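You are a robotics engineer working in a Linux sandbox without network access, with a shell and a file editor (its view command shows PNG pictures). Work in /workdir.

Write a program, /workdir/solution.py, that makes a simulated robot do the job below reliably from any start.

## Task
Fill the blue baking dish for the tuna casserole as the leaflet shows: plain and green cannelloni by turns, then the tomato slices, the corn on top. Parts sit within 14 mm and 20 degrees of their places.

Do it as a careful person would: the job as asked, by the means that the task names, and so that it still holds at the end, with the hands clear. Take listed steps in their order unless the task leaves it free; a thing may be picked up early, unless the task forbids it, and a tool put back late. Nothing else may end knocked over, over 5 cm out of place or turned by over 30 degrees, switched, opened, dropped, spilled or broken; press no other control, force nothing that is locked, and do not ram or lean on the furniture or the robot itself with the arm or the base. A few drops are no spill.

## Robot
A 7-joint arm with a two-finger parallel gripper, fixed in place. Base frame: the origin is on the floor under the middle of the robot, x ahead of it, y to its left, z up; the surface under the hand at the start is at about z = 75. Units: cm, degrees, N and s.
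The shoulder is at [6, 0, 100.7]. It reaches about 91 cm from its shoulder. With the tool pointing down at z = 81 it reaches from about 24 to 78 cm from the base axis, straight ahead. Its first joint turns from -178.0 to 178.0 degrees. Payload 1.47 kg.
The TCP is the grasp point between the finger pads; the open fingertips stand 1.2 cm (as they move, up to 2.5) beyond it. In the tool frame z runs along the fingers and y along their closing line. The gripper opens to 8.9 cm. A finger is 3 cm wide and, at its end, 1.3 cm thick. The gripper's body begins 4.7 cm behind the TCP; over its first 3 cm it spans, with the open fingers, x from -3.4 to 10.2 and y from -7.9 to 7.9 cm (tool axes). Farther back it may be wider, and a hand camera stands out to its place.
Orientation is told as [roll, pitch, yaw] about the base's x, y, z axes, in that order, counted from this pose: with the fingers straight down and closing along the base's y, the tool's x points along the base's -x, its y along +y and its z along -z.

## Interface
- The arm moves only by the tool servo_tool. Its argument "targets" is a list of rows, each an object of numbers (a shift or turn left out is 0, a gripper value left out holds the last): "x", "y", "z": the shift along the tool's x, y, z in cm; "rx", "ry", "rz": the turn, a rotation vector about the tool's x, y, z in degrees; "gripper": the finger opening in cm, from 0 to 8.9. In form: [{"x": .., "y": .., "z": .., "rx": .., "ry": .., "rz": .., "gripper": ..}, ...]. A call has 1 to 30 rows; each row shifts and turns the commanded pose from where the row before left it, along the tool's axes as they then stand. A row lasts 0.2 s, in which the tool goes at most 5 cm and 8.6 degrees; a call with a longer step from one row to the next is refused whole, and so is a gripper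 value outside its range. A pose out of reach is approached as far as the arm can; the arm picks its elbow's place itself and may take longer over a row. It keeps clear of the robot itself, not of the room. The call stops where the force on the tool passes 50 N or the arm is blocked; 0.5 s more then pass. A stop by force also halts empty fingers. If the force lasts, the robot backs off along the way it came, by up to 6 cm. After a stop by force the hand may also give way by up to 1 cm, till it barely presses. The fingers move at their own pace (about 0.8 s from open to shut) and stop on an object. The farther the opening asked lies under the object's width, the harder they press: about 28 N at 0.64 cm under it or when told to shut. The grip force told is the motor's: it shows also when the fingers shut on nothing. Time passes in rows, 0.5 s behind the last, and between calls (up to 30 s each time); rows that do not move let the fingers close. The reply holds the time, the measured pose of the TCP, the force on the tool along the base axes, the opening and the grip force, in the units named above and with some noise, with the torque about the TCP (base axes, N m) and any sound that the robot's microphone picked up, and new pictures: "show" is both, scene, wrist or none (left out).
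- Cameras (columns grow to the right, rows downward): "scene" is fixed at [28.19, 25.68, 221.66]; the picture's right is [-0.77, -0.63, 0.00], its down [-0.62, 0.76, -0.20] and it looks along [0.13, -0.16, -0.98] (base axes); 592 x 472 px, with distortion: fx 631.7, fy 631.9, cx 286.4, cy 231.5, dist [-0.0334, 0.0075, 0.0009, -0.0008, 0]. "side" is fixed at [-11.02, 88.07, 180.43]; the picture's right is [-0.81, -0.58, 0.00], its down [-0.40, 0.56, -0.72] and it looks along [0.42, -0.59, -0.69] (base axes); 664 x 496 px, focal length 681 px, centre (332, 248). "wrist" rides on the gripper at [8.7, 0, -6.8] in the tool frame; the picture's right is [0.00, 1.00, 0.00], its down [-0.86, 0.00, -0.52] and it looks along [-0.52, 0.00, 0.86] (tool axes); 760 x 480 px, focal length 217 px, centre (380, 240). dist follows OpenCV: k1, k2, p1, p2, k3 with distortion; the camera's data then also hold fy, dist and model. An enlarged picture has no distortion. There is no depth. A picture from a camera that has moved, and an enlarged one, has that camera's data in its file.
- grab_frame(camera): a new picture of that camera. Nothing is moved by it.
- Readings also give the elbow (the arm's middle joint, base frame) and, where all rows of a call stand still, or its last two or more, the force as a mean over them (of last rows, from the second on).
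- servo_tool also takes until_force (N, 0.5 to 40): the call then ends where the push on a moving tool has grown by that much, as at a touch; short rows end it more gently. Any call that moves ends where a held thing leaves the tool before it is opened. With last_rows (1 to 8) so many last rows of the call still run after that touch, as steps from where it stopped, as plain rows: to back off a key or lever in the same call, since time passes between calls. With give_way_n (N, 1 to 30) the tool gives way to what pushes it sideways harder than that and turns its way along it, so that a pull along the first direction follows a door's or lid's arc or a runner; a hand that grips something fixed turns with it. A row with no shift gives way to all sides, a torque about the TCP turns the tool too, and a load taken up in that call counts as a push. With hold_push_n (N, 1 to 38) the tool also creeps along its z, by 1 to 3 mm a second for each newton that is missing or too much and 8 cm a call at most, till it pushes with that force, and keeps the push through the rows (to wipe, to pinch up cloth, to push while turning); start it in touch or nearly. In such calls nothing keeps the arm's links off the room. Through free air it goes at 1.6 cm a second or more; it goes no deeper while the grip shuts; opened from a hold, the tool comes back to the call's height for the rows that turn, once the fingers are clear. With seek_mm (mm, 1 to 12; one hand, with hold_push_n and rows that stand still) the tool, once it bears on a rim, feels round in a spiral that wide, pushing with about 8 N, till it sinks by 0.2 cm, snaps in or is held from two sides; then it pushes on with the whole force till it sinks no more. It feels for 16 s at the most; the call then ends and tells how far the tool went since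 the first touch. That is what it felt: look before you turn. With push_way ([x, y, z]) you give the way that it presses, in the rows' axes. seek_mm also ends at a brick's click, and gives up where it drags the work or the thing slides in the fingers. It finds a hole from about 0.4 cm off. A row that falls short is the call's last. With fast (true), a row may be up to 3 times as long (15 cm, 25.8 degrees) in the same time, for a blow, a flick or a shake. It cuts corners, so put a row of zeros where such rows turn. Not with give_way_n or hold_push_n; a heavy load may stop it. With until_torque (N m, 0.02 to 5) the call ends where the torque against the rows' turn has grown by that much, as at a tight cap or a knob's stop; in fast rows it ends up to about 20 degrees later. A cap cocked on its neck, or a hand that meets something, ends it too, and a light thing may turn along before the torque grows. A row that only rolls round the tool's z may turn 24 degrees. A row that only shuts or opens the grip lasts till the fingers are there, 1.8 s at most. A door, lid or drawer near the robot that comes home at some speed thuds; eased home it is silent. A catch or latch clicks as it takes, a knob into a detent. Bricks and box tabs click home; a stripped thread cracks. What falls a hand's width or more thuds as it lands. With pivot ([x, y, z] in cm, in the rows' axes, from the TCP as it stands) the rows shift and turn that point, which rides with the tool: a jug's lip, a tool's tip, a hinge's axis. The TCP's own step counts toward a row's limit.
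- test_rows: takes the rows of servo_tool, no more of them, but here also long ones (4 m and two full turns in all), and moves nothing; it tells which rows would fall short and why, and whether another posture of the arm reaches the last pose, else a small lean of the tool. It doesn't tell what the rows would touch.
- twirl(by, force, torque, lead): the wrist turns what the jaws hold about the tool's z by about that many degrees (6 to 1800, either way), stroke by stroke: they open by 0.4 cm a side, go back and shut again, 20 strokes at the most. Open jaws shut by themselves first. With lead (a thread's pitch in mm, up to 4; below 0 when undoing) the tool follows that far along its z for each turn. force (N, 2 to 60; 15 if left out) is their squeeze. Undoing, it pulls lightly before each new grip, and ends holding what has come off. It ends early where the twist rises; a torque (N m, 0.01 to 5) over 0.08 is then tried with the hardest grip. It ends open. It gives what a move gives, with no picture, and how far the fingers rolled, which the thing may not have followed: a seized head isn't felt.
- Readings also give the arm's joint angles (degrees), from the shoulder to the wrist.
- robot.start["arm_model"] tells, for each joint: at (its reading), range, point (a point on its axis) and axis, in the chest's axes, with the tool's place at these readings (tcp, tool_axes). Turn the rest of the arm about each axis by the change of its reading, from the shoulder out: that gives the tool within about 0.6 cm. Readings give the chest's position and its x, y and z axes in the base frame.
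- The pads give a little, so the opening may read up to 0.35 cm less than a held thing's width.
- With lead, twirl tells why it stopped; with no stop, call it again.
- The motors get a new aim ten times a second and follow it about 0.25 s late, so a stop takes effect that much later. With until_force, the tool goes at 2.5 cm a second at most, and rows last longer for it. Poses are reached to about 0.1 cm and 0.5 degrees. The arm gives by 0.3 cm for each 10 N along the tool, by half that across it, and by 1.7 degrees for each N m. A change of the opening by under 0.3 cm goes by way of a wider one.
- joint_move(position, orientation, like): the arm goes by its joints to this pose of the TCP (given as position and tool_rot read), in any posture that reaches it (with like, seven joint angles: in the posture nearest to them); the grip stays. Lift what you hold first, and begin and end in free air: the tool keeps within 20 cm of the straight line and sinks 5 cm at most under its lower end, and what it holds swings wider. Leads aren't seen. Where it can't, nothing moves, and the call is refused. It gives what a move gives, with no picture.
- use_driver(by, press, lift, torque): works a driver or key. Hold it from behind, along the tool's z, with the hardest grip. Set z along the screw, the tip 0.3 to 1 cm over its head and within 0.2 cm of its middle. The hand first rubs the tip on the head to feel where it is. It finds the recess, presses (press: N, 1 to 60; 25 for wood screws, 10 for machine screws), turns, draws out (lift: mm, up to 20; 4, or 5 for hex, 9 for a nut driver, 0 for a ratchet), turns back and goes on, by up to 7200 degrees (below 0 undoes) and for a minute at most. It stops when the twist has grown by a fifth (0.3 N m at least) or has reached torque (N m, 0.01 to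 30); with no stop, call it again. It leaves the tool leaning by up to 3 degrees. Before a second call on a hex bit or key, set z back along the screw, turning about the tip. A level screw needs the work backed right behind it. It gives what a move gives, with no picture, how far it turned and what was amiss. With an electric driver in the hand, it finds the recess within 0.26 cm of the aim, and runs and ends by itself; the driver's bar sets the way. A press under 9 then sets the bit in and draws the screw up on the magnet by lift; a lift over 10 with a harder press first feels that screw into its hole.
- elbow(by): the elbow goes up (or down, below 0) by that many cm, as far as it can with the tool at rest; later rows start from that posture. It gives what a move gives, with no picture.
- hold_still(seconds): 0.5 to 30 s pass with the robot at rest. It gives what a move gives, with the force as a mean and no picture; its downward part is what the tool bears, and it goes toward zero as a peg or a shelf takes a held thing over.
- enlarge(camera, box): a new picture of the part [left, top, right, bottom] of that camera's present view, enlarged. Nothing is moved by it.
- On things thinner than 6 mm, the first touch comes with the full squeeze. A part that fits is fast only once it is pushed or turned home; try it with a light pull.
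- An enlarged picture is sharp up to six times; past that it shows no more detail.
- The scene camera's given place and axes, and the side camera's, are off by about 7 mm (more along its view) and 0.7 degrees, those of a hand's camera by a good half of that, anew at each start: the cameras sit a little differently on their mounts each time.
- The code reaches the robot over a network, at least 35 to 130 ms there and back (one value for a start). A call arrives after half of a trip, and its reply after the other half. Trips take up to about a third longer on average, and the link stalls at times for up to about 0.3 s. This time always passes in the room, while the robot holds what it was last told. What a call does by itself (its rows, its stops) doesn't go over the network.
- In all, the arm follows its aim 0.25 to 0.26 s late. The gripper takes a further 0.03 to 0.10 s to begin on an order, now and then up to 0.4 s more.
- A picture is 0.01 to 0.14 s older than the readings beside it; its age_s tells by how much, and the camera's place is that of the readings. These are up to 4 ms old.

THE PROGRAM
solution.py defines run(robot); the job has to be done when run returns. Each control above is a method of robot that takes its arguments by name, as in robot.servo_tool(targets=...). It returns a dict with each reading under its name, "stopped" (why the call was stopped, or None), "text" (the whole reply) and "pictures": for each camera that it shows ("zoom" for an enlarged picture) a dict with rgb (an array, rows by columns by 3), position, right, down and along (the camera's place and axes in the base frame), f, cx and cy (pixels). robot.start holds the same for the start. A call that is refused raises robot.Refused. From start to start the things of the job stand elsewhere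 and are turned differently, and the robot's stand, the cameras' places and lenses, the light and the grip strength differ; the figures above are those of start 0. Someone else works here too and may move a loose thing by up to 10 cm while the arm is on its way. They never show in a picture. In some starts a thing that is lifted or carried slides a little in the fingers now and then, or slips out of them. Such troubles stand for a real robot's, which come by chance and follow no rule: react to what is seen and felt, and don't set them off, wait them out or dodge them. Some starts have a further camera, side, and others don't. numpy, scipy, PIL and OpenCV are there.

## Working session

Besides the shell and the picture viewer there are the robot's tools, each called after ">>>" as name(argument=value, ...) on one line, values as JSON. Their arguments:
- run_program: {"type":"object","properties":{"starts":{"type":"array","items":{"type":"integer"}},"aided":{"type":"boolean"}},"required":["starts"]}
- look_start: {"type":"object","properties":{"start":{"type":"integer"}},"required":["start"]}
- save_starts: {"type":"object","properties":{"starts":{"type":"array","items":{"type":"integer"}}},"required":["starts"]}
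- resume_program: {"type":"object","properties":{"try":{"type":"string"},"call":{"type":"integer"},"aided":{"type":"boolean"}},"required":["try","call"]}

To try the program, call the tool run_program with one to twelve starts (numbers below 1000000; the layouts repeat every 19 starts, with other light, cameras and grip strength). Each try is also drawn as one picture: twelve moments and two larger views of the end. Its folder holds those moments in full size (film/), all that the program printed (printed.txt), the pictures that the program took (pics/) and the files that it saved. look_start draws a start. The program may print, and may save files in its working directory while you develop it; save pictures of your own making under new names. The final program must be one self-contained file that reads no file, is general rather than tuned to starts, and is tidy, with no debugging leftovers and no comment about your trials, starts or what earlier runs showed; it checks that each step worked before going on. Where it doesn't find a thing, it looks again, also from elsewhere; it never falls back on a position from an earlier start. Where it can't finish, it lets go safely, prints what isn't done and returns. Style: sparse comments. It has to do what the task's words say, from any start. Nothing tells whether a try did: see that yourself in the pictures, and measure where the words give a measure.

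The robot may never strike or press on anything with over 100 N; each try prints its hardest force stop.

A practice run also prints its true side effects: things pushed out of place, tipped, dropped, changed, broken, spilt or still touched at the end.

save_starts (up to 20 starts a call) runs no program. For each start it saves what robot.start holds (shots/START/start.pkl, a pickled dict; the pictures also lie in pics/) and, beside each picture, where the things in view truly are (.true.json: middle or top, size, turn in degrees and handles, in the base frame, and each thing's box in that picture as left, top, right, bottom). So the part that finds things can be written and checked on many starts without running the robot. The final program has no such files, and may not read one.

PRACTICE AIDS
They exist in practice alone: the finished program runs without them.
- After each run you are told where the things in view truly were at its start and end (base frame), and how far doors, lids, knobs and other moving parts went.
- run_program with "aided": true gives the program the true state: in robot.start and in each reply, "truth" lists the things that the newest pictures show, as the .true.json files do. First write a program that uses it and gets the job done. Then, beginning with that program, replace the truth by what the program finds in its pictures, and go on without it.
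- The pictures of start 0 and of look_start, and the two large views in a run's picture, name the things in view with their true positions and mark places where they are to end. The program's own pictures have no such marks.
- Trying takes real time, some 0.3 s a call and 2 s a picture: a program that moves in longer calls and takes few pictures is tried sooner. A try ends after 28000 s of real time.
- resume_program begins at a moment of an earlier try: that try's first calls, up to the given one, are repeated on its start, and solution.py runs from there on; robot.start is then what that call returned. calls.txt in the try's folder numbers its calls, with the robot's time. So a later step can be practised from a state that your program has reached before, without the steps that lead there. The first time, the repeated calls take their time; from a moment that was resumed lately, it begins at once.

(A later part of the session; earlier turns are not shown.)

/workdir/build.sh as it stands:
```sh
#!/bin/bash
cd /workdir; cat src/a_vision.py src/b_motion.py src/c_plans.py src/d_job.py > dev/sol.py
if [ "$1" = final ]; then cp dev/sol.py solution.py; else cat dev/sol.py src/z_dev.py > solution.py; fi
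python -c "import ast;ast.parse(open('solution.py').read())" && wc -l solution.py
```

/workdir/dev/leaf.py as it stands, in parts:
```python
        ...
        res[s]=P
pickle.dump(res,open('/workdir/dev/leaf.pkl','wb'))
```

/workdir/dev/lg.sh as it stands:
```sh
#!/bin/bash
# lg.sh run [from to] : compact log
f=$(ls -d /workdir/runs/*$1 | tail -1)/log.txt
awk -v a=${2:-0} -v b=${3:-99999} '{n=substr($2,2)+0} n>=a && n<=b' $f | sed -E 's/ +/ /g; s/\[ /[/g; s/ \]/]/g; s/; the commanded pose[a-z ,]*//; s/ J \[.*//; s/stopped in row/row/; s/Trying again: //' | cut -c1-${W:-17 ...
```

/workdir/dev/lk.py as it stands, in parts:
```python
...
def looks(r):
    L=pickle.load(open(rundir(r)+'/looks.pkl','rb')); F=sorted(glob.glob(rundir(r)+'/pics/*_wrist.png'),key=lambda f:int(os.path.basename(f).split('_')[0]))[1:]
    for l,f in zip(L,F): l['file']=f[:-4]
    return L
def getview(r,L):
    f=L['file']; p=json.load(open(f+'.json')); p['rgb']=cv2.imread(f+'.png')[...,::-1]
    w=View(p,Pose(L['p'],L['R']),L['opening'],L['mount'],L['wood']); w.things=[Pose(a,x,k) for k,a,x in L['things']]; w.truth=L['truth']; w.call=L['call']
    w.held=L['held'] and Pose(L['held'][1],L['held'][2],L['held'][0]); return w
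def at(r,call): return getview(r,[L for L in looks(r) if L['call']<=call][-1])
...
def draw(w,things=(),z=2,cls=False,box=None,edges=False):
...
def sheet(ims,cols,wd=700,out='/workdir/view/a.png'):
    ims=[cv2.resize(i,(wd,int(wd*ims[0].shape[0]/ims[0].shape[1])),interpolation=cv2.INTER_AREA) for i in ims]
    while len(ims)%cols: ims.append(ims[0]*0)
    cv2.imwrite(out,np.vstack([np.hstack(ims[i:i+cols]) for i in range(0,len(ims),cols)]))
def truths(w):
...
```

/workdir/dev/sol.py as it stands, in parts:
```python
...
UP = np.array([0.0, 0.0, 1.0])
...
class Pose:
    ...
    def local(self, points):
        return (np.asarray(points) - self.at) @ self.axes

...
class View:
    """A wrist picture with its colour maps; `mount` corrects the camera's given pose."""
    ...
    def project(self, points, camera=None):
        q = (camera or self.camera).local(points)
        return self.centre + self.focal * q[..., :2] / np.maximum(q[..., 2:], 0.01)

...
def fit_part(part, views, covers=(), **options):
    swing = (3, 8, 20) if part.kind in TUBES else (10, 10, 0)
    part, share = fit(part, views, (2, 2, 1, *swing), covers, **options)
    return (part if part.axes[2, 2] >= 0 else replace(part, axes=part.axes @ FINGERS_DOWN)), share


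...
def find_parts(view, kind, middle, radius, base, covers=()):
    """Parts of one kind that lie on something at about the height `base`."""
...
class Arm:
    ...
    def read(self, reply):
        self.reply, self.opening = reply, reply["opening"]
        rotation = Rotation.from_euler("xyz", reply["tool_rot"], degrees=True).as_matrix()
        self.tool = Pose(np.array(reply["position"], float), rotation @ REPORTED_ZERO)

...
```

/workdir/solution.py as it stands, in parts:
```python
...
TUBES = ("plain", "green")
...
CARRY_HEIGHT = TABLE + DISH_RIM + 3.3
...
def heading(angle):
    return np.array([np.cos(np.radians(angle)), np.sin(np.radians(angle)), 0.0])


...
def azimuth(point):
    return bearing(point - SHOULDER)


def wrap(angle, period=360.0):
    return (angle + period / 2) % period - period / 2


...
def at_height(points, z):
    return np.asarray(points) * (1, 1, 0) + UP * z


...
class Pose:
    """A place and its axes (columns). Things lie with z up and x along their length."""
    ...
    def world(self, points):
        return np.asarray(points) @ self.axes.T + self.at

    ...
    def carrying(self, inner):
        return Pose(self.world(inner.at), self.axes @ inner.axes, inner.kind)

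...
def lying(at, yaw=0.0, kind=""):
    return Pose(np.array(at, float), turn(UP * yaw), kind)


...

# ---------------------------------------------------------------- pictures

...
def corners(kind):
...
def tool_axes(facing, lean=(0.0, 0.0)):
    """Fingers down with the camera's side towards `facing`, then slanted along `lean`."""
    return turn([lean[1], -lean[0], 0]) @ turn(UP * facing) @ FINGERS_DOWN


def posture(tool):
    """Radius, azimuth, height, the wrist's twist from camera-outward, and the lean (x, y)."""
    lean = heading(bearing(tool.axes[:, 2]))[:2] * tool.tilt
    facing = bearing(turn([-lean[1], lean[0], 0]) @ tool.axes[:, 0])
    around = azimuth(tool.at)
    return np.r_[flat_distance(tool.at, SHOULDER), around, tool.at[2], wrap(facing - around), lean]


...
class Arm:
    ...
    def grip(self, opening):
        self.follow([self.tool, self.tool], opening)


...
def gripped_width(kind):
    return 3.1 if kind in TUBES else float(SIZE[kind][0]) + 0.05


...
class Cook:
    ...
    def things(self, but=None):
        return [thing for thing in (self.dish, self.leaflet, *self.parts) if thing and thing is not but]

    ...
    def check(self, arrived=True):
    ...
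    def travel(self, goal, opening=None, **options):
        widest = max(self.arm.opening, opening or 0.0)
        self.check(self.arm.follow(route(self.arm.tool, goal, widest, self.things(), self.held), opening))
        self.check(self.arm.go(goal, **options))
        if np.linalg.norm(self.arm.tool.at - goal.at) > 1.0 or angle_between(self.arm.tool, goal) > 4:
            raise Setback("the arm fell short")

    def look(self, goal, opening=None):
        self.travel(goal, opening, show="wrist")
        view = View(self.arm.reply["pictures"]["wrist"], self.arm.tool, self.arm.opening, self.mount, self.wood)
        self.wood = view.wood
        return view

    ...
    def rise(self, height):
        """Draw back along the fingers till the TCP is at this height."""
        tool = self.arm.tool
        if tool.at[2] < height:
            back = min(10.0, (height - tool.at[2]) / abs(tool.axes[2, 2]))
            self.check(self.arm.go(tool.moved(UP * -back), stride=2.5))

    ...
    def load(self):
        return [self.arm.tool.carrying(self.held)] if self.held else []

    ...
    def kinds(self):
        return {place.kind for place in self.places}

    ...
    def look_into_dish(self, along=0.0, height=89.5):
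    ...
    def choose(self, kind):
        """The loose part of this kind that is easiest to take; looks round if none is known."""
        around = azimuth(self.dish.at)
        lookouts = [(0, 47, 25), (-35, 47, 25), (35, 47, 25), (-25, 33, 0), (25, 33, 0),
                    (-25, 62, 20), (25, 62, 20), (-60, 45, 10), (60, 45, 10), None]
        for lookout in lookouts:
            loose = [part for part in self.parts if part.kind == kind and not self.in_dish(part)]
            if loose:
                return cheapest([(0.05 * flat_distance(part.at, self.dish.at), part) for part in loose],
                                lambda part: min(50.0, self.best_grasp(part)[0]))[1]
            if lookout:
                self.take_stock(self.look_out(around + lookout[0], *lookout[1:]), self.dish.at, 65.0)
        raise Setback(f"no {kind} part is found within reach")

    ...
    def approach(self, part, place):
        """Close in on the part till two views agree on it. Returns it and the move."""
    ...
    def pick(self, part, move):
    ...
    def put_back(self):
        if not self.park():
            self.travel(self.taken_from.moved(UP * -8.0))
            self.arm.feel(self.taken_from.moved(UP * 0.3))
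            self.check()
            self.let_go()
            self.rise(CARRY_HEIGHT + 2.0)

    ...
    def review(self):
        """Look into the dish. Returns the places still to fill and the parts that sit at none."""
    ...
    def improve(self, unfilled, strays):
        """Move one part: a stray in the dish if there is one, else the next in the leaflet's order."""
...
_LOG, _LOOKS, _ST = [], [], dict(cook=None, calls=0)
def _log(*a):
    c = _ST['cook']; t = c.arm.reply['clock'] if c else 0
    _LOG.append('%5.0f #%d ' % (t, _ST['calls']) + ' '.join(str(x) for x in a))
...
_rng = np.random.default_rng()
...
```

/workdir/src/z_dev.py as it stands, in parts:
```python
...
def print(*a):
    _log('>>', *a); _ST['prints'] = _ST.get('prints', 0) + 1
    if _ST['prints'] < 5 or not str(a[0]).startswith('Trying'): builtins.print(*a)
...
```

```bash
cd /workdir/dev && cat > /tmp/q.py <<'EOF'
import sys; sys.path.insert(0,'/workdir/dev')
from lk import *
w=at('013_start80',134); dish=[t for t in w.things if t.kind=='dish'][0]
cov=[replace(dish,kind='rim')]
F=find_parts(w,'green',dish.at,17,75.7,cov)
for p in F: print(dish.local(p.at),p.tilt,fit_part(p,[w],cov)[1])
for t in truths(w):
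    if t.kind=='green': print('T',dish.local(t.at),t.t['tilt'])
c=w.project(dish.at+UP*2).astype(int)
box=(max(c[0]-200,0),max(c[1]-140,0),c[0]+200,c[1]+140)
sheet([draw(w,F,3,False,box,True),draw(w,F,3,True,box)],2,900)
EOF
python /tmp/q.py
```

```text
[ 1.49 -0.08  1.98] 1.0962857784889637 0.953125
[-4.82 -0.03  2.42] 3.8020105145440652 0.984375
[ 8.76 -0.07  1.14] 2.480164413885302 0.890625
T [ 8.36 -0.17  1.8 ] 0
T [ 1.5  -0.22  1.8 ] 0
T [-5.   -0.19  1.8 ] 0
```

View /workdir/view/a.png

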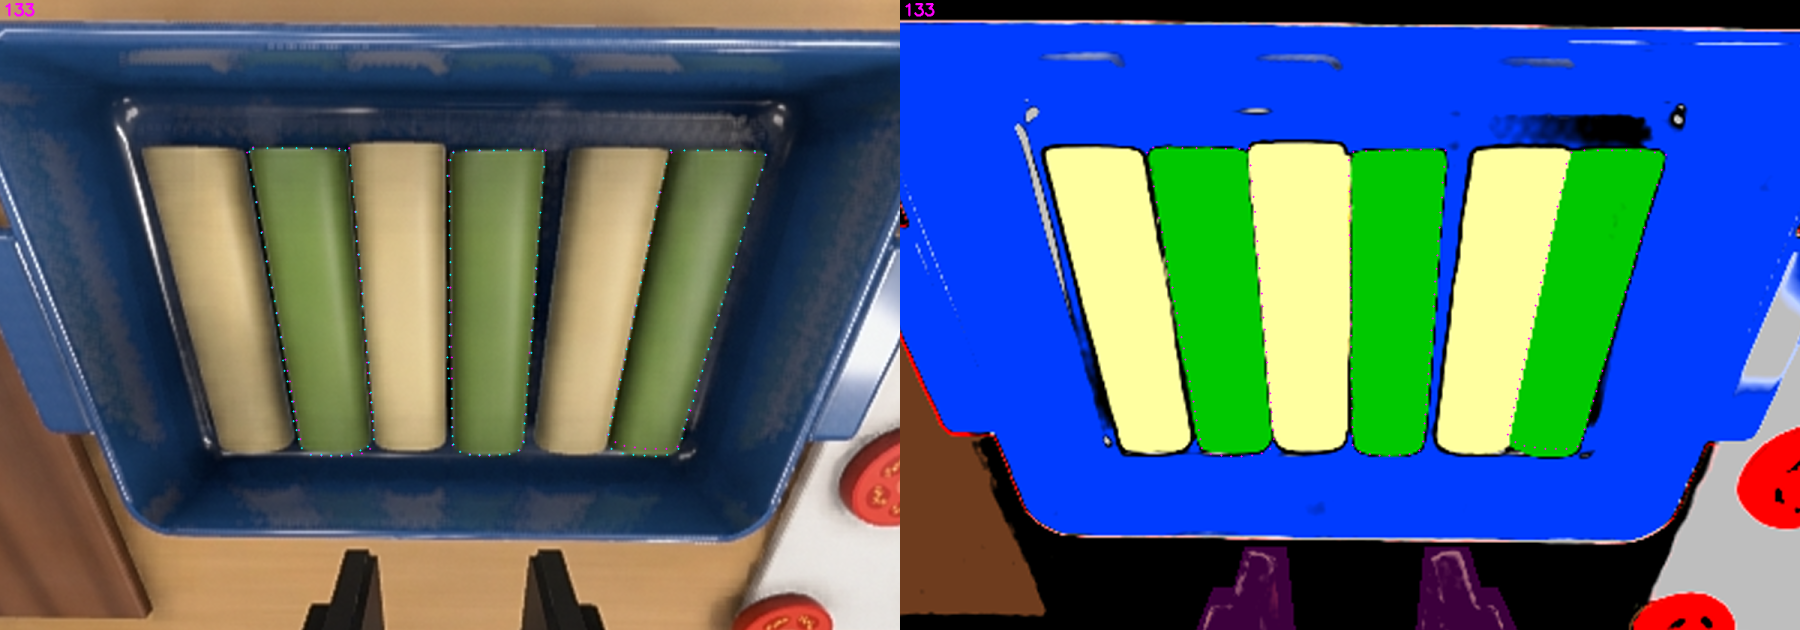

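```bash
cd /workdir && for r in runs/00[6-9]* runs/010* runs/013*; do [ -f $r/log.txt ] && grep -H -B4 "slipped out" $r/log.txt | grep "STOP\|slipped\|grip 1\|grip 2\|grip 3\.[67]" | sed -E 's/runs\///; s/\/log.txt//; s/ +/ /g; s/stopped in row/row/; s/; the commanded pose[a-z ,]*//' | cut -c1-190; done | head -70; grep -h "dish moved" runs/00[6-9]*/log.txt runs/01[03]*/log.txt | head -30
```

```text
008_start14- 120 #64 STOP row 12: the force on the tool changed by as much as was asked's line, as far along as the tool got [51.2 -1.48 79.06] [-1.0, -0.5, 1.4] 4.89
008_start14- 122 #66 grip 1.60 -> 2.70 28.1 F [0.7, -0.3, 1.9]
008_start14- 123 #67 STOP row 3: the held thing left the tool[51.4 -2.71 81.77] [0.7, 0.4, 0.5] 1.62
008_start14: 123 #67 >> Trying again: the green part slipped out.
009_start40- 116 #66 grip 1.60 -> 3.11 24.8 F [-0.6, 0.1, 0.3]
009_start40- 119 #68 STOP row 8: the held thing left the tool[44. 9.58 86.47] [0.8, -3.1, -0.1] 1.62
009_start40: 119 #68 >> Trying again: the plain part slipped out.
009_start40- 282 #168 grip 1.60 -> 3.19 24.6 F [0.2, 1.1, 0.7]
009_start40- 285 #170 STOP row 1: the held thing left the tool[53.24 23.12 86.48] [1.1, -2.0, -0.3] 1.65
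009_start40: 285 #170 >> Trying again: the green part slipped out.
009_start40- 429 #248 grip 1.60 -> 3.14 25.1 F [-1.8, -0.2, 0.3]
009_start40- 431 #249 STOP row 4: the held thing left the tool[52.77 24.51 86.57] [0.7, -0.1, -0.2] 1.59
009_start40: 431 #249 >> Trying again: the green part slipped out.
009_start40- 573 #328 grip 1.60 -> 3.13 24.7 F [-0.1, 0.4, -0.7]
009_start40: 575 #329 >> Trying again: the green part slipped out.
009_start51- 148 #85 grip 1.60 -> 3.11 22.0 F [-0.7, 0.5, -0.4]
009_start51- 150 #86 STOP row 4: the held thing left the tool[12.93 74.48 86.47] [-0.5, 0.8, 0.3] 1.61
009_start51: 150 #86 >> Trying again: the green part slipped out.
010_start67- 179 #101 grip 1.60 -> 3.07 27.9 F [0.1, -0.5, 0.2]
010_start67- 183 #104 STOP row 3: the held thing left the tool[27.74 57.88 86.75] [3.7, -0.7, 0.5] 1.59
010_start67: 184 #105 >> Trying again: the green part slipped out.
010_start68- 156 #88 grip 1.60 -> 3.08 27.2 F [-0.4, -0.1, 0.4]
010_start68: 159 #91 >> Trying again: the green part slipped out.
010_start68- 540 #329 grip 2.60 -> 4.08 28.1 F [-0.3, 1.1, 0.2]
010_start68- 544 #332 STOP row 4: the held thing left the tool[ 51.48 -35.5 86.44] [1.5, 2.1, -0.4] 2.64
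010_start68: 545 #333 >> Trying again: the corn part slipped out.
013_start83- 454 #245 grip 3.67 -> 5.13 28.0 F [0.2, -0.6, 0.1]
013_start83- 459 #248 STOP row 10: the held thing left the tool[42.69 2.15 86.18] [-0.4, 0.0, 0.7] 3.63
013_start83: 460 #249 >> Trying again: the tomato part slipped out.
013_start90- 147 #65 grip 1.60 -> 3.08 26.5 F [-0.3, 0.1, 0.6]
013_start90: 150 #68 >> Trying again: the plain part slipped out.
013_start93- 731 #411 grip 2.60 -> 4.09 27.6 F [-0.1, 0.0, 0.0]
013_start93- 736 #414 STOP row 9: the held thing left the tool[ 49.07 -17.74 85.93] [0.0, 2.9, -0.6] 2.56
013_start93: 737 #415 >> Trying again: the corn part slipped out.
  230 #123   dish moved inf
  240 #127   dish moved inf
   64 #30   dish moved 10.0
   66 #32   dish moved 9.9
  289 #147   dish moved 0.6
  297 #149   dish moved 0.6
  306 #151   dish moved 0.7
  314 #153   dish moved 0.6
  567 #313   dish moved inf
  571 #315   dish moved 0.7
```

```bash
cd /workdir && python - <<'EOF'
import pickle
L=pickle.load(open('runs/013_start80/looks.pkl','rb'))
print(L[20]['truth'][:2])
EOF
cat > dev/exp2.py <<'EOF'

# ---- data gathering: drop parts into the dish, and take many views of the result
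_STUDIES = []
def _enc(p):
    q = {k: v for k, v in p.items() if k != 'rgb'}
    q['jpg'] = cv2.imencode('.jpg', p['rgb'][..., ::-1], [cv2.IMWRITE_JPEG_QUALITY, 97, cv2.IMWRITE_JPEG_SAMPLING_FACTOR, cv2.IMWRITE_JPEG_SAMPLING_FACTOR_444])[1]
    return q
def _study(c, why):
    out = []; before = [(t.kind, t.at, t.axes) for t in c.things()]
    def keep(v, name):
        rec = dict(name=name, p=v.tool.at, R=v.tool.axes, opening=v.opening, mount=c.mount, wood=c.wood, pic=_enc(c.arm.reply['pictures']['wrist']), truth=c.arm.reply.get('truth'))
        if name in ('0', '8', '-8'):
            px = v.project(c.dish.world(corners('dish'))); lo, hi = np.maximum(px.min(0) - 15, 0), np.minimum(px.max(0) + 15, (759, 479))
            rec['zoom'] = _enc(c.arm.robot.enlarge(camera='wrist', box=[int(x) for x in (*lo, *hi)])['pictures']['zoom']); _ST['calls'] += 1
        out.append(rec)
    for along in (0, 8, -8): keep(c.look_into_dish(along, 89.5 if along == 0 else 90.5), str(along))
    for facing in (c.dish.yaw, c.dish.yaw + 180):
        tool = Pose(at_height(c.dish.at - 0.7 * heading(facing), 90.5), tool_axes(facing))
        if abs(posture(tool)[3]) < 125: keep(c.look(tool), 'turn')
    _STUDIES.append(dict(why=why, views=out, things=before, kinds=sorted(c.kinds()), dish=(c.dish.at, c.dish.axes), call=_ST['calls'], level=c.places[0].at[2]))
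    _log('STUDY', len(_STUDIES) - 1, why)
def fill(self, places):
    self.places, self.failed_grasps = places, []
    tries = 0
    for _ in range(17):
        try:
            self.rise(CARRY_HEIGHT)
            if self.held: self.put_back()
            unfilled, strays = self.review()
            if not unfilled:
                _study(self, 'full'); break
            if strays and tries < 3:
                tries += 1
                if tries > 1: _study(self, 'retry')
                self.improve(unfilled, strays); continue
            tries = 0
            if _rng.random() < 0.55:
                place = unfilled[0]
                part, move = self.approach(self.choose(place.kind), place)
                if move.shift is not None: continue
                self.pick(part, move)
                tube = place.kind in TUBES
                x = _rng.uniform(-9, place.at[0] + 2 if tube else 9)
                aim = self.dish.carrying(lying((x, _rng.uniform(-3, 3) if tube else _rng.uniform(-4.5, 4.5), 9.5), 90 + (_rng.normal() * 25 if _rng.random() < .8 else 90)))
                facing = min((aim.yaw, aim.yaw + 180), key=lambda f: abs(wrap(f - azimuth(aim.at))))
                self.travel(Pose(at_height(aim.at, 86.5), tool_axes(facing, _rng.normal(size=2) * 4)))
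                self.arm.grip(self.arm.opening + 1); self.arm.grip(gripped_width(place.kind) - 1.5)
                try: self.check()
                except Setback: pass
                _study(self, 'drop')
            else:
                self.improve(unfilled, [])
        except Setback as s:
            print(f"Trying again: {s}.")
            if 'within reach' in str(s): break
    self.wanted = [kind for kind in self.wanted if kind not in self.kinds()]
    pickle.dump(_STUDIES, open('studies.pkl', 'wb'))
    return []
Cook.fill = fill
EOF
./build.sh && cat dev/exp2.py >> solution.py
```

```text
[{'name': 'blue baking dish', 'centre': [44.7, 30.0, 78.1], 'size': [28.0, 14.8, 6.2], 'yaw': -45.0, 'tilt': 0, 'foot_top_z': [75.0, 81.2]}, {'name': 'plain cannelloni', 'centre': [6.8, 46.4, 76.8], 'size': [3.1, 10.5, 2.4], 'yaw': 107.0, 'tilt': 12, 'foot_top_z': [74.8, 78.8]}]
1601 solution.py
```

>>> run_program(starts=[96,97,98,100], aided=true)

```text
start 96: the program ran to its end; ended at 1933 s after 996 calls; force stops 0; side effects: none; picture: runs/014_start96/film.png
truly, at the start (base frame, cm): blue baking dish middle [27.0, 47.7, 78.1], turned -45.0 degrees; plain cannelloni middle [-12.2, 60.8, 76.2], turned -134.0 degrees; spinach cannelloni middle [-4.0, 71.9, 77.0], turned -153.0 degrees; plain cannelloni middle [0.6, 61.6, 77.2], turned -43.0 degrees; spinach cannelloni middle [10.3, 71.4, 77.2], turned -42.0 degrees; plain cannelloni middle [3.3, 48.5, 76.4], turned 89.0 degrees; spinach cannelloni middle [14.7, 67.0, 77.2], turned -44.0 degrees; tomato slice middle [21.7, 28.6, 75.5], turned -126.0 degrees; corn wheel middle [47.3, 35.5, 76.7], turned -127.0 degrees; tomato slice middle [36.0, 27.2, 76.3], turned 165.0 degrees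; corn wheel middle [42.0, 49.3, 75.9], turned 53.0 degrees; tomato slice middle [30.4, 19.2, 76.3], turned -140.0 degrees; corn wheel middle [10.4, 42.6, 75.9], turned 7.0 degrees; tomato slice middle [41.1, 21.3, 76.3], turned 178.0 degrees; corn wheel middle [39.9, 33.4, 76.7], turned -136.0 degrees; tomato slice middle [40.8, 10.6, 76.3], turned 160.0 degrees
truly, at the end (base frame, cm): blue baking dish middle [27.0, 47.7, 78.1], turned -45.0 degrees; plain cannelloni middle [25.5, 46.9, 78.8], turned 134.0 degrees; spinach cannelloni middle [-4.0, 71.9, 77.0], turned -153.0 degrees; plain cannelloni middle [20.8, 53.7, 76.8], turned -46.0 degrees; spinach cannelloni middle [28.4, 46.5, 76.8], turned -45.0 degrees; plain cannelloni middle [25.4, 49.2, 76.8], turned 134.0 degrees; spinach cannelloni middle [23.3, 51.5, 76.8], turned -46.0 degrees; tomato slice middle [24.3, 54.3, 78.5], turned -112.0 degrees; corn wheel middle [23.9, 54.4, 79.9], turned -97.0 degrees; tomato slice middle [33.9, 45.1, 76.1], turned 150.0 degrees; corn wheel middle [29.0, 39.8, 79.3], turned 57.0 degrees; tomato slice middle [30.3, 40.8, 76.1], turned -141.0 degrees; corn wheel middle [28.2, 40.6, 77.5], turned 23.0 degrees; tomato slice middle [30.2, 45.2, 77.9], turned -125.0 degrees; corn wheel middle [34.2, 45.3, 78.8], turned -114.0 degrees; tomato slice middle [35.3, 45.5, 77.1], turned -150.0 degrees
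Trying again: the plain part slipped out.
Trying again: the plain part isn't where it was.
Trying again: the plain part isn't where it was.
Trying again: no plain part is found within reach.
The dish is filled.

start 97: the program ran to its end; ended at 2209 s after 1051 calls; force stops 0; side effects: none; picture: runs/014_start97/film.png
truly, at the start (base frame, cm): blue baking dish middle [48.5, -14.8, 78.1], turned -89.0 degrees; plain cannelloni middle [34.0, 21.5, 77.2], turned 4.0 degrees; spinach cannelloni middle [53.8, 22.4, 77.1], turned -142.0 degrees; plain cannelloni middle [35.4, 12.5, 77.2], turned -90.0 degrees; spinach cannelloni middle [49.2, 12.2, 77.2], turned -89.0 degrees; plain cannelloni middle [32.5, -2.4, 76.2], turned 98.0 degrees; spinach cannelloni middle [49.0, 6.0, 77.2], turned -91.0 degrees; tomato slice middle [28.0, -34.3, 76.0], turned -22.0 degrees; corn wheel middle [34.7, -13.3, 75.9], turned -149.0 degrees; tomato slice middle [40.7, -36.6, 76.3], turned 124.0 degrees; corn wheel middle [72.7, -53.5, 75.9], turned -123.0 degrees; tomato slice middle [33.4, -44.4, 76.3], turned 144.0 degrees; corn wheel middle [67.2, -33.8, 75.9], turned 9.0 degrees; tomato slice middle [42.1, -45.2, 76.3], turned -120.0 degrees; corn wheel middle [74.5, -38.7, 75.9], turned -169.0 degrees; tomato slice middle [27.9, -53.9, 76.0], turned -4.0 degrees
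truly, at the end (base frame, cm): blue baking dish middle [48.5, -14.8, 78.1], turned -89.0 degrees; plain cannelloni middle [48.5, -20.0, 76.8], turned -93.0 degrees; spinach cannelloni middle [48.9, -23.2, 76.8], turned -92.0 degrees; plain cannelloni middle [48.4, -13.7, 76.8], turned -94.0 degrees; spinach cannelloni middle [48.6, -9.7, 76.8], turned -88.0 degrees; plain cannelloni middle [48.3, -6.0, 76.8], turned 90.0 degrees; spinach cannelloni middle [48.4, -16.9, 76.8], turned 87.0 degrees; tomato slice middle [46.7, -5.9, 78.5], turned -8.0 degrees; corn wheel middle [49.1, 5.6, 76.9], turned -64.0 degrees; tomato slice middle [51.5, -7.9, 78.5], turned -175.0 degrees; corn wheel middle [72.7, -53.5, 75.9], turned -123.0 degrees; tomato slice middle [51.9, -21.6, 78.5], turned 130.0 degrees; corn wheel middle [67.2, -33.8, 75.9], turned 9.0 degrees; tomato slice middle [52.6, -6.7, 79.5], turned -52.0 degrees; corn wheel middle [74.5, -38.7, 75.9], turned -169.0 degrees; tomato slice middle [27.9, -53.9, 76.0], turned -4.0 degrees
Trying again: the fingers missed the plain part.
Trying again: the plain part isn't where it was.
Trying again: there's no room to grasp the tomato part.
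Trying again: there's no room to grasp the tomato part.
The dish is filled.

start 98: the program ran to its end; ended at 1339 s after 753 calls; force stops 0; side effects: none; picture: runs/014_start98/film.png
truly, at the start (base frame, cm): blue baking dish middle [46.0, -0.4, 78.1], turned -9.0 degrees; plain cannelloni middle [42.4, 36.1, 77.2], turned -130.0 degrees; spinach cannelloni middle [57.0, 35.0, 76.9], turned -106.0 degrees; plain cannelloni middle [34.0, 27.5, 77.2], turned -88.0 degrees; spinach cannelloni middle [47.8, 27.7, 77.2], turned -87.0 degrees; plain cannelloni middle [35.8, 21.0, 77.2], turned -108.0 degrees; spinach cannelloni middle [44.7, 12.6, 76.2], turned 88.0 degrees; tomato slice middle [29.9, -20.5, 76.3], turned -43.0 degrees; corn wheel middle [48.4, -21.6, 76.7], turned 106.0 degrees; tomato slice middle [40.7, -21.6, 76.3], turned 124.0 degrees; corn wheel middle [55.7, -21.6, 76.7], turned 103.0 degrees; tomato slice middle [33.4, -29.4, 76.3], turned 144.0 degrees; corn wheel middle [52.9, -29.2, 76.7], turned 74.0 degrees; tomato slice middle [40.7, -29.4, 76.3], turned 137.0 degrees; corn wheel middle [49.5, -37.4, 76.7], turned 96.0 degrees; tomato slice middle [30.9, -38.1, 76.3], turned -88.0 degrees
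truly, at the end (base frame, cm): blue baking dish middle [46.0, -0.4, 78.1], turned -9.0 degrees; plain cannelloni middle [42.4, 36.1, 77.2], turned -130.0 degrees; spinach cannelloni middle [57.0, 35.0, 76.9], turned -106.0 degrees; plain cannelloni middle [34.0, 27.5, 77.2], turned -88.0 degrees; spinach cannelloni middle [47.8, 27.7, 77.2], turned -87.0 degrees; plain cannelloni middle [35.8, 21.0, 77.2], turned -108.0 degrees; spinach cannelloni middle [44.7, 12.6, 76.2], turned 88.0 degrees; tomato slice middle [52.4, -4.4, 76.1], turned -101.0 degrees; corn wheel middle [38.2, -2.2, 78.5], turned -51.0 degrees; tomato slice middle [45.5, 4.1, 76.1], turned 145.0 degrees; corn wheel middle [45.6, -3.3, 76.5], turned 49.0 degrees; tomato slice middle [46.5, 3.0, 77.1], turned 67.0 degrees; corn wheel middle [51.2, 2.9, 76.5], turned -120.0 degrees; tomato slice middle [38.6, -1.1, 76.1], turned -52.0 degrees; corn wheel middle [52.3, -4.1, 79.3], turned 4.0 degrees; tomato slice middle [30.9, -38.1, 76.3], turned -88.0 degrees
Trying again: no plain part is found within reach.
Trying again: the fingers missed the tomato part.
Trying again: the tomato part isn't where it was.
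Trying again: the tomato part isn't where it was.
The dish is filled.

start 100: the program ran to its end; ended at 218 s after 107 calls; force stops 0; side effects: none; picture: runs/014_start100/film.png
truly, at the start (base frame, cm): blue baking dish middle [47.4, -16.0, 78.1], turned -89.0 degrees; plain cannelloni middle [38.6, 22.8, 76.7], turned -40.0 degrees; spinach cannelloni middle [51.7, 16.1, 77.2], turned -89.0 degrees; plain cannelloni middle [27.3, 13.1, 76.2], turned -171.0 degrees; spinach cannelloni middle [51.9, 9.9, 77.2], turned -86.0 degrees; plain cannelloni middle [38.3, 3.3, 77.2], turned -87.0 degrees; spinach cannelloni middle [52.1, 3.7, 77.2], turned -88.0 degrees; tomato slice middle [29.6, -32.4, 76.1], turned -171.0 degrees; corn wheel middle [47.4, -36.4, 76.7], turned 108.0 degrees; tomato slice middle [39.7, -36.7, 76.3], turned 126.0 degrees; corn wheel middle [50.0, -53.5, 76.7], turned 58.0 degrees; tomato slice middle [28.5, -44.4, 76.2], turned 148.0 degrees; corn wheel middle [47.7, -44.2, 76.7], turned 93.0 degrees; tomato slice middle [40.0, -44.5, 76.3], turned 139.0 degrees; corn wheel middle [56.8, -45.0, 76.7], turned 25.0 degrees; tomato slice middle [30.9, -54.4, 76.3], turned 7.0 degrees
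truly, at the end (base frame, cm): blue baking dish middle [47.4, -16.0, 78.1], turned -89.0 degrees; plain cannelloni middle [38.6, 22.8, 76.7], turned -40.0 degrees; spinach cannelloni middle [51.7, 16.1, 77.2], turned -89.0 degrees; plain cannelloni middle [27.3, 13.1, 76.2], turned -171.0 degrees; spinach cannelloni middle [51.9, 9.9, 77.2], turned -86.0 degrees; plain cannelloni middle [47.4, -7.7, 76.8], turned -89.0 degrees; spinach cannelloni middle [50.1, -9.3, 79.5], turned -180.0 degrees; tomato slice middle [29.6, -32.4, 76.1], turned -171.0 degrees; corn wheel middle [47.4, -36.4, 76.7], turned 108.0 degrees; tomato slice middle [39.7, -36.7, 76.3], turned 126.0 degrees; corn wheel middle [50.0, -53.5, 76.7], turned 58.0 degrees; tomato slice middle [28.5, -44.4, 76.2], turned 148.0 degrees; corn wheel middle [47.7, -44.2, 76.7], turned 93.0 degrees; tomato slice middle [40.0, -44.5, 76.3], turned 139.0 degrees; corn wheel middle [56.8, -45.0, 76.7], turned 25.0 degrees; tomato slice middle [30.9, -54.4, 76.3], turned 7.0 degrees
t
    edges = [find_edges(view, pose, mask, reach) for view, mask in zip(views, masks)]
             ~~~~~~~~~~^^^^^^^^^^^^^^^^^^^^^^^^^
  File "solution.py", line 324, in find_edges
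    clear = sample(hidden, pixels[:, None] + normals[:, None] * np.array([[-3], [0], [3]]), 1.0)
  File "solution.py", line 269, in sample
    values = cv2.remap(image, rows, None, cv2.INTER_LINEAR,
                       borderMode=cv2.BORDER_CONSTANT, borderValue=outside)
cv2.error: OpenCV(4.12.0) /io/opencv/modules/imgproc/src/imgwarp.cpp:1703: error: (-215:Assertion failed) !_map1.empty() in function 'remap'
```

```bash
cd /workdir/dev && ./lg.sh start98 | head -5; cat > /tmp/q.py <<'EOF'
import sys; sys.path.insert(0,'/workdir/dev')
from lk import *
Ls=looks('014_start98'); print([ (L['call'],np.round(L['wood'],2).tolist() if L['wood'] else None) for L in Ls[:12]])
w=getview(0,Ls[1])
sheet([draw(w,[],1),draw(w,[],1,True)],2,760)
for t in truths(w):
    px=w.project(t.at+UP*1).astype(int)
    if 0<px[0]<760 and 0<px[1]<480:
        c=w.rgb[px[1]-1:px[1]+2,px[0]-1:px[0]+2].mean((0,1)); l=np.log(c+4); print(t.kind,c,'a %.2f b %.2f'%(l[0]-l[1]-w.wood[0]+.24,l[1]-l[2]-w.wood[1]+.37))
EOF
python /tmp/q.py
```

```text
 29 #17 READY mount [-0.21 -0.09 -0.57 -0.04 0.12 0.08] dish [46.15 -0.29] 171 leaflet [66.65 4.21] -100 {'plain': 0, 'green': 3, 'tomato': 6, 'corn': 8}
 53 #19 SEE
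 128 #37 >> no plain part is found within reach.
 135 #39 SEE
 142 #43 PICK tomato [1.75 21.93 1.2] err [0.07 0.04 0.1] yaw 0 tilt 2/0 post [41. 77. 0. 0.] 7.0
[(4, [0.35, 0.45, 209.79]), (6, [0.35, 0.44, 232.43]), (8, [0.35, 0.45, 226.42]), (10, [0.35, 0.45, 235.14]), (12, [0.34, 0.42, 239.62]), (14, [0.35, 0.43, 232.08]), (16, [0.35, 0.44, 202.48]), (18, [0.35, 0.43, 218.75]), (20, [0.35, 0.45, 226.59]), (22, [0.35, 0.45, 220.04]), (24, [0.35, 0.45, 216.57]), (26, [0.35, 0.43, 234.3])]
dish [52.22 43.89 41.78] a 0.05 b -0.03
plain [254.44 224.78 153.44] a 0.01 b 0.30
green [158.11 166.89  92.44] a -0.16 b 0.50
plain [254.89 246.78 176.33] a -0.08 b 0.25
green [160.11 168.33  86.89] a -0.16 b 0.56
plain [254.22 237.56 164.67] a -0.04 b 0.28
green [187.11 189.44 116.44] a -0.12 b 0.40
tomato [245.67 212.67 200.78] a 0.03 b -0.02
corn [253.89 250.33 144.56] a -0.10 b 0.46
tomato [33.22 26.56 24.44] a 0.09 b -0.00
corn [253.89 246.78 136.78] a -0.08 b 0.50
tomato [255.   225.89 213.  ] a 0.01 b -0.02
corn [248.44 235.11 115.33] a -0.06 b 0.62
tomato [55.11 47.   44.33] a 0.04 b -0.02
corn [253.67 233.67 106.33] a -0.03 b 0.69
tomato [252.   219.67 209.11] a 0.02 b -0.03
```

View /workdir/view/a.png

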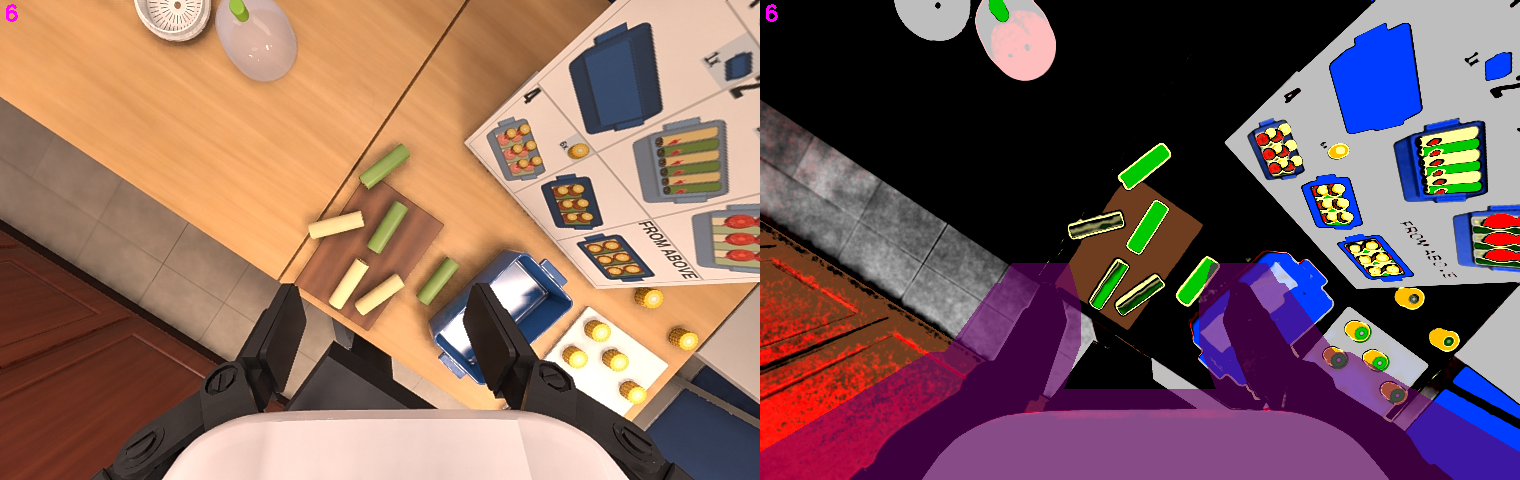

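>>> save_starts(starts=[1000,1001,1002,1003,1004,1005,1006,1007,1008,1009,1010,1011,1012,1013,1014,1015,1016,1017,1018,1019])

```text
shots/1000: start.pkl, pics/000_scene.true.json, pics/000_wrist.true.json, pics/000_side.true.json
shots/1001: start.pkl, pics/000_scene.true.json, pics/000_wrist.true.json, pics/000_side.true.json
shots/1002: start.pkl, pics/000_scene.true.json, pics/000_wrist.true.json, pics/000_side.true.json
shots/1003: start.pkl, pics/000_scene.true.json, pics/000_wrist.true.json, pics/000_side.true.json
shots/1004: start.pkl, pics/000_scene.true.json, pics/000_wrist.true.json, pics/000_side.true.json
shots/1005: start.pkl, pics/000_scene.true.json, pics/000_wrist.true.json, pics/000_side.true.json
shots/1006: start.pkl, pics/000_scene.true.json, pics/000_wrist.true.json, pics/000_side.true.json
shots/1007: start.pkl, pics/000_scene.true.json, pics/000_wrist.true.json, pics/000_side.true.json
shots/1008: start.pkl, pics/000_scene.true.json, pics/000_wrist.true.json, pics/000_side.true.json
shots/1009: start.pkl, pics/000_scene.true.json, pics/000_wrist.true.json, pics/000_side.true.json
shots/1010: start.pkl, pics/000_scene.true.json, pics/000_wrist.true.json, pics/000_side.true.json
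shots/1011: start.pkl, pics/000_scene.true.json, pics/000_wrist.true.json, pics/000_side.true.json
shots/1012: start.pkl, pics/000_scene.true.json, pics/000_wrist.true.json, pics/000_side.true.json
shots/1013: start.pkl, pics/000_scene.true.json, pics/000_wrist.true.json, pics/000_side.true.json
shots/1014: start.pkl, pics/000_scene.true.json, pics/000_wrist.true.json, pics/000_side.true.json
shots/1015: start.pkl, pics/000_scene.true.json, pics/000_wrist.true.json, pics/000_side.true.json
shots/1016: start.pkl, pics/000_scene.true.json, pics/000_wrist.true.json, pics/000_side.true.json
shots/1017: start.pkl, pics/000_scene.true.json, pics/000_wrist.true.json, pics/000_side.true.json
shots/1018: start.pkl, pics/000_scene.true.json, pics/000_wrist.true.json, pics/000_side.true.json
shots/1019: start.pkl, pics/000_scene.true.json, pics/000_wrist.true.json, pics/000_side.true.json
```

```bash
cd /workdir; ls shots | wc -l; ls shots/1000 shots/1000/pics; cat shots/1000/pics/000_wrist.true.json | head -c 600; df -h . | tail -1; nproc
```

```text
39
shots/1000:
pics
start.pkl

shots/1000/pics:
000_scene.json
000_scene.png
000_scene.true.json
000_side.json
000_side.png
000_side.true.json
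000_wrist.json
000_wrist.png
000_wrist.true.json
{"time_s": 0.0, "things": [{"name": "blue baking dish", "centre": [50.3, 29.0, 78.1], "size": [28.0, 14.8, 6.2], "yaw": -94.0, "tilt": 0, "foot_top_z": [75.0, 81.2], "box": [469, 143, 679, 251]}, {"name": "plain cannelloni", "centre": [32.3, 64.5, 77.2], "size": [3.1, 10.5, 2.4], "yaw": 91.0, "tilt": 0, "foot_top_z": [76.0, 78.4]}, {"name": "spinach cannelloni", "centre": [44.4, 67.6, 76.8], "size": [3.1, 10.5, 2.4], "yaw": -108.0, "tilt": 16, "foot_top_z": [74.8, 78.9]}, {"name": "plain cannelloni", "centre": [39.1, 56.3, 77.2], "size": [3.1, 10.5, 2.4], "yaw": -86.0, "tilt": 0, "foot_top_z":/dev/vda        252G  2.8G   79G   4% /
2
```

>>> save_starts(starts=[1020,1021,1022,1023,1024,1025,1026,1027,1028,1029,1030,1031,1032,1033,1034,1035,1036,1037,1038,1039])

```text
shots/1020: start.pkl, pics/000_scene.true.json, pics/000_wrist.true.json, pics/000_side.true.json
shots/1021: start.pkl, pics/000_scene.true.json, pics/000_wrist.true.json, pics/000_side.true.json
shots/1022: start.pkl, pics/000_scene.true.json, pics/000_wrist.true.json, pics/000_side.true.json
shots/1023: start.pkl, pics/000_scene.true.json, pics/000_wrist.true.json, pics/000_side.true.json
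shots/1024: start.pkl, pics/000_scene.true.json, pics/000_wrist.true.json, pics/000_side.true.json
shots/1025: start.pkl, pics/000_scene.true.json, pics/000_wrist.true.json, pics/000_side.true.json
shots/1026: start.pkl, pics/000_scene.true.json, pics/000_wrist.true.json, pics/000_side.true.json
shots/1027: start.pkl, pics/000_scene.true.json, pics/000_wrist.true.json, pics/000_side.true.json
shots/1028: start.pkl, pics/000_scene.true.json, pics/000_wrist.true.json, pics/000_side.true.json
shots/1029: start.pkl, pics/000_scene.true.json, pics/000_wrist.true.json, pics/000_side.true.json
shots/1030: start.pkl, pics/000_scene.true.json, pics/000_wrist.true.json, pics/000_side.true.json
shots/1031: start.pkl, pics/000_scene.true.json, pics/000_wrist.true.json, pics/000_side.true.json
shots/1032: start.pkl, pics/000_scene.true.json, pics/000_wrist.true.json, pics/000_side.true.json
shots/1033: start.pkl, pics/000_scene.true.json, pics/000_wrist.true.json, pics/000_side.true.json
shots/1034: start.pkl, pics/000_scene.true.json, pics/000_wrist.true.json, pics/000_side.true.json
shots/1035: start.pkl, pics/000_scene.true.json, pics/000_wrist.true.json, pics/000_side.true.json
shots/1036: start.pkl, pics/000_scene.true.json, pics/000_wrist.true.json, pics/000_side.true.json
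shots/1037: start.pkl, pics/000_scene.true.json, pics/000_wrist.true.json, pics/000_side.true.json
shots/1038: start.pkl, pics/000_scene.true.json, pics/000_wrist.true.json, pics/000_side.true.json
shots/1039: start.pkl, pics/000_scene.true.json, pics/000_wrist.true.json, pics/000_side.true.json
```

>>> save_starts(starts=[1040,1041,1042,1043,1044,1045,1046,1047,1048,1049,1050,1051,1052,1053,1054,1055,1056,1057,1058,1059])

```text
shots/1040: start.pkl, pics/000_scene.true.json, pics/000_wrist.true.json, pics/000_side.true.json
shots/1041: start.pkl, pics/000_scene.true.json, pics/000_wrist.true.json, pics/000_side.true.json
shots/1042: start.pkl, pics/000_scene.true.json, pics/000_wrist.true.json, pics/000_side.true.json
shots/1043: start.pkl, pics/000_scene.true.json, pics/000_wrist.true.json, pics/000_side.true.json
shots/1044: start.pkl, pics/000_scene.true.json, pics/000_wrist.true.json, pics/000_side.true.json
shots/1045: start.pkl, pics/000_scene.true.json, pics/000_wrist.true.json, pics/000_side.true.json
shots/1046: start.pkl, pics/000_scene.true.json, pics/000_wrist.true.json, pics/000_side.true.json
shots/1047: start.pkl, pics/000_scene.true.json, pics/000_wrist.true.json, pics/000_side.true.json
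shots/1048: start.pkl, pics/000_scene.true.json, pics/000_wrist.true.json, pics/000_side.true.json
shots/1049: start.pkl, pics/000_scene.true.json, pics/000_wrist.true.json, pics/000_side.true.json
shots/1050: start.pkl, pics/000_scene.true.json, pics/000_wrist.true.json, pics/000_side.true.json
shots/1051: start.pkl, pics/000_scene.true.json, pics/000_wrist.true.json, pics/000_side.true.json
shots/1052: start.pkl, pics/000_scene.true.json, pics/000_wrist.true.json, pics/000_side.true.json
shots/1053: start.pkl, pics/000_scene.true.json, pics/000_wrist.true.json, pics/000_side.true.json
shots/1054: start.pkl, pics/000_scene.true.json, pics/000_wrist.true.json, pics/000_side.true.json
shots/1055: start.pkl, pics/000_scene.true.json, pics/000_wrist.true.json, pics/000_side.true.json
shots/1056: start.pkl, pics/000_scene.true.json, pics/000_wrist.true.json, pics/000_side.true.json
shots/1057: start.pkl, pics/000_scene.true.json, pics/000_wrist.true.json, pics/000_side.true.json
shots/1058: start.pkl, pics/000_scene.true.json, pics/000_wrist.true.json, pics/000_side.true.json
shots/1059: start.pkl, pics/000_scene.true.json, pics/000_wrist.true.json, pics/000_side.true.json
```

>>> save_starts(starts=[1060,1061,1062,1063,1064,1065,1066,1067,1068,1069,1070,1071,1072,1073,1074,1075,1076,1077,1078,1079])

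```text
shots/1060: start.pkl, pics/000_scene.true.json, pics/000_wrist.true.json, pics/000_side.true.json
shots/1061: start.pkl, pics/000_scene.true.json, pics/000_wrist.true.json, pics/000_side.true.json
shots/1062: start.pkl, pics/000_scene.true.json, pics/000_wrist.true.json, pics/000_side.true.json
shots/1063: start.pkl, pics/000_scene.true.json, pics/000_wrist.true.json, pics/000_side.true.json
shots/1064: start.pkl, pics/000_scene.true.json, pics/000_wrist.true.json, pics/000_side.true.json
shots/1065: start.pkl, pics/000_scene.true.json, pics/000_wrist.true.json, pics/000_side.true.json
shots/1066: start.pkl, pics/000_scene.true.json, pics/000_wrist.true.json, pics/000_side.true.json
shots/1067: start.pkl, pics/000_scene.true.json, pics/000_wrist.true.json, pics/000_side.true.json
shots/1068: start.pkl, pics/000_scene.true.json, pics/000_wrist.true.json, pics/000_side.true.json
shots/1069: start.pkl, pics/000_scene.true.json, pics/000_wrist.true.json, pics/000_side.true.json
shots/1070: start.pkl, pics/000_scene.true.json, pics/000_wrist.true.json, pics/000_side.true.json
shots/1071: start.pkl, pics/000_scene.true.json, pics/000_wrist.true.json, pics/000_side.true.json
shots/1072: start.pkl, pics/000_scene.true.json, pics/000_wrist.true.json, pics/000_side.true.json
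shots/1073: start.pkl, pics/000_scene.true.json, pics/000_wrist.true.json, pics/000_side.true.json
shots/1074: start.pkl, pics/000_scene.true.json, pics/000_wrist.true.json, pics/000_side.true.json
shots/1075: start.pkl, pics/000_scene.true.json, pics/000_wrist.true.json, pics/000_side.true.json
shots/1076: start.pkl, pics/000_scene.true.json, pics/000_wrist.true.json, pics/000_side.true.json
shots/1077: start.pkl, pics/000_scene.true.json, pics/000_wrist.true.json, pics/000_side.true.json
shots/1078: start.pkl, pics/000_scene.true.json, pics/000_wrist.true.json, pics/000_side.true.json
shots/1079: start.pkl, pics/000_scene.true.json, pics/000_wrist.true.json, pics/000_side.true.json
```

>>> save_starts(starts=[1080,1081,1082,1083,1084,1085,1086,1087,1088,1089,1090,1091,1092,1093,1094,1095,1096,1097,1098,98])

```text
shots/1080: start.pkl, pics/000_scene.true.json, pics/000_wrist.true.json, pics/000_side.true.json
shots/1081: start.pkl, pics/000_scene.true.json, pics/000_wrist.true.json, pics/000_side.true.json
shots/1082: start.pkl, pics/000_scene.true.json, pics/000_wrist.true.json, pics/000_side.true.json
shots/1083: start.pkl, pics/000_scene.true.json, pics/000_wrist.true.json, pics/000_side.true.json
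shots/1084: start.pkl, pics/000_scene.true.json, pics/000_wrist.true.json, pics/000_side.true.json
shots/1085: start.pkl, pics/000_scene.true.json, pics/000_wrist.true.json, pics/000_side.true.json
shots/1086: start.pkl, pics/000_scene.true.json, pics/000_wrist.true.json, pics/000_side.true.json
shots/1087: start.pkl, pics/000_scene.true.json, pics/000_wrist.true.json, pics/000_side.true.json
shots/1088: start.pkl, pics/000_scene.true.json, pics/000_wrist.true.json, pics/000_side.true.json
shots/1089: start.pkl, pics/000_scene.true.json, pics/000_wrist.true.json, pics/000_side.true.json
shots/1090: start.pkl, pics/000_scene.true.json, pics/000_wrist.true.json, pics/000_side.true.json
shots/1091: start.pkl, pics/000_scene.true.json, pics/000_wrist.true.json, pics/000_side.true.json
shots/1092: start.pkl, pics/000_scene.true.json, pics/000_wrist.true.json, pics/000_side.true.json
shots/1093: start.pkl, pics/000_scene.true.json, pics/000_wrist.true.json, pics/000_side.true.json
shots/1094: start.pkl, pics/000_scene.true.json, pics/000_wrist.true.json, pics/000_side.true.json
shots/1095: start.pkl, pics/000_scene.true.json, pics/000_wrist.true.json, pics/000_side.true.json
shots/1096: start.pkl, pics/000_scene.true.json, pics/000_wrist.true.json, pics/000_side.true.json
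shots/1097: start.pkl, pics/000_scene.true.json, pics/000_wrist.true.json, pics/000_side.true.json
shots/1098: start.pkl, pics/000_scene.true.json, pics/000_wrist.true.json, pics/000_side.true.json
shots/98: start.pkl, pics/000_scene.true.json, pics/000_wrist.true.json, pics/000_side.true.json
```

```bash
cd /workdir/dev && cat > light.py <<'EOF'
from lk import *
def startview(n):
    S=pickle.load(open(f'/workdir/shots/{n}/start.pkl','rb')); a=Arm.__new__(Arm); a.read(S)
    w=View(S['pictures']['wrist'],a.tool,a.opening,np.zeros(6)); w.call=n; w.truth=json.load(open(f'/workdir/shots/{n}/pics/000_wrist.true.json'))['things']; return w
if __name__=='__main__':
    R=[]
    for n in sorted(map(int,os.listdir('/workdir/shots'))):
        w=startview(n); g=w.rgb.mean(2); lap=cv2.Laplacian(g,-1)
        gs=cv2.GaussianBlur(g,(0,0),.8); gr=np.hypot(*np.gradient(gs)); gr2=np.hypot(*np.gradient(cv2.GaussianBlur(g,(0,0),2.5)))
        R.append((n,*(w.wood or (0,0,0)),(w.rgb[...,0]>252).mean(),(w.rgb[...,2]>252).mean(),np.median(abs(lap)),np.percentile(gr,99.5)/np.percentile(gr2,99.5)))
    R=np.array(R)
    for i,name in enumerate(['a','b','light','clipR','clipB','noise','sharp'],1):
        o=np.argsort(R[:,i]); print(name,np.percentile(R[:,i],[5,50,95]),'low',*['%d:%.2f'%(R[j,0],R[j,i]) for j in o[:4]],'high',*['%d:%.2f'%(R[j,0],R[j,i]) for j in o[-6:]])
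    print(R[R[:,0]==98])
EOF
python light.py
```

```text
a [0.2  0.24 0.28] low 5:0.17 1052:0.18 1060:0.18 11:0.19 high 1050:0.29 1014:0.29 1056:0.30 1004:0.30 1018:0.32 98:0.35
b [0.29 0.36 0.43] low 1047:0.25 1048:0.28 1060:0.28 1093:0.28 high 1004:0.43 98:0.44 1056:0.44 1050:0.44 1009:0.45 1037:0.48
light [170.62 196.12 233.88] low 1037:150.38 1091:154.84 17:157.71 1032:165.93 high 98:234.86 1075:235.83 1030:241.51 1095:243.93 8:249.68 1086:253.87
clipR [0.   0.01 0.12] low 13:0.00 1006:0.00 1003:0.00 18:0.00 high 98:0.14 1095:0.15 7:0.16 8:0.21 1030:0.21 1086:0.33
clipB [0.   0.   0.04] low 6:0.00 13:0.00 1009:0.00 1008:0.00 high 5:0.05 1062:0.05 1:0.05 1086:0.06 7:0.06 1030:0.07
noise [2.63 3.   3.33] low 1060:2.33 1003:2.33 1092:2.33 13:2.33 high 1053:3.33 14:3.33 1005:3.67 1027:3.67 1004:3.67 1088:3.67
sharp [1.93 2.34 2.68] low 1097:1.87 1003:1.91 1034:1.92 1060:1.92 high 1013:2.69 1073:2.71 1042:2.71 1027:2.74 1004:2.76 1068:2.86
[[ 98.     0.35   0.44 234.86   0.14   0.01   3.33   2.44]]
```

```bash
cd /workdir/dev && cat > /tmp/q.py <<'EOF'
import sys; sys.path.insert(0,'/workdir/dev')
from light import *
W=[startview(n) for n in (1086,1030,1037)]
sheet([draw(w,[],1,c,(0,0,760,400)) for w in W for c in (False,True)],2,700)
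EOF
python /tmp/q.py
```

```text
(no output)
```

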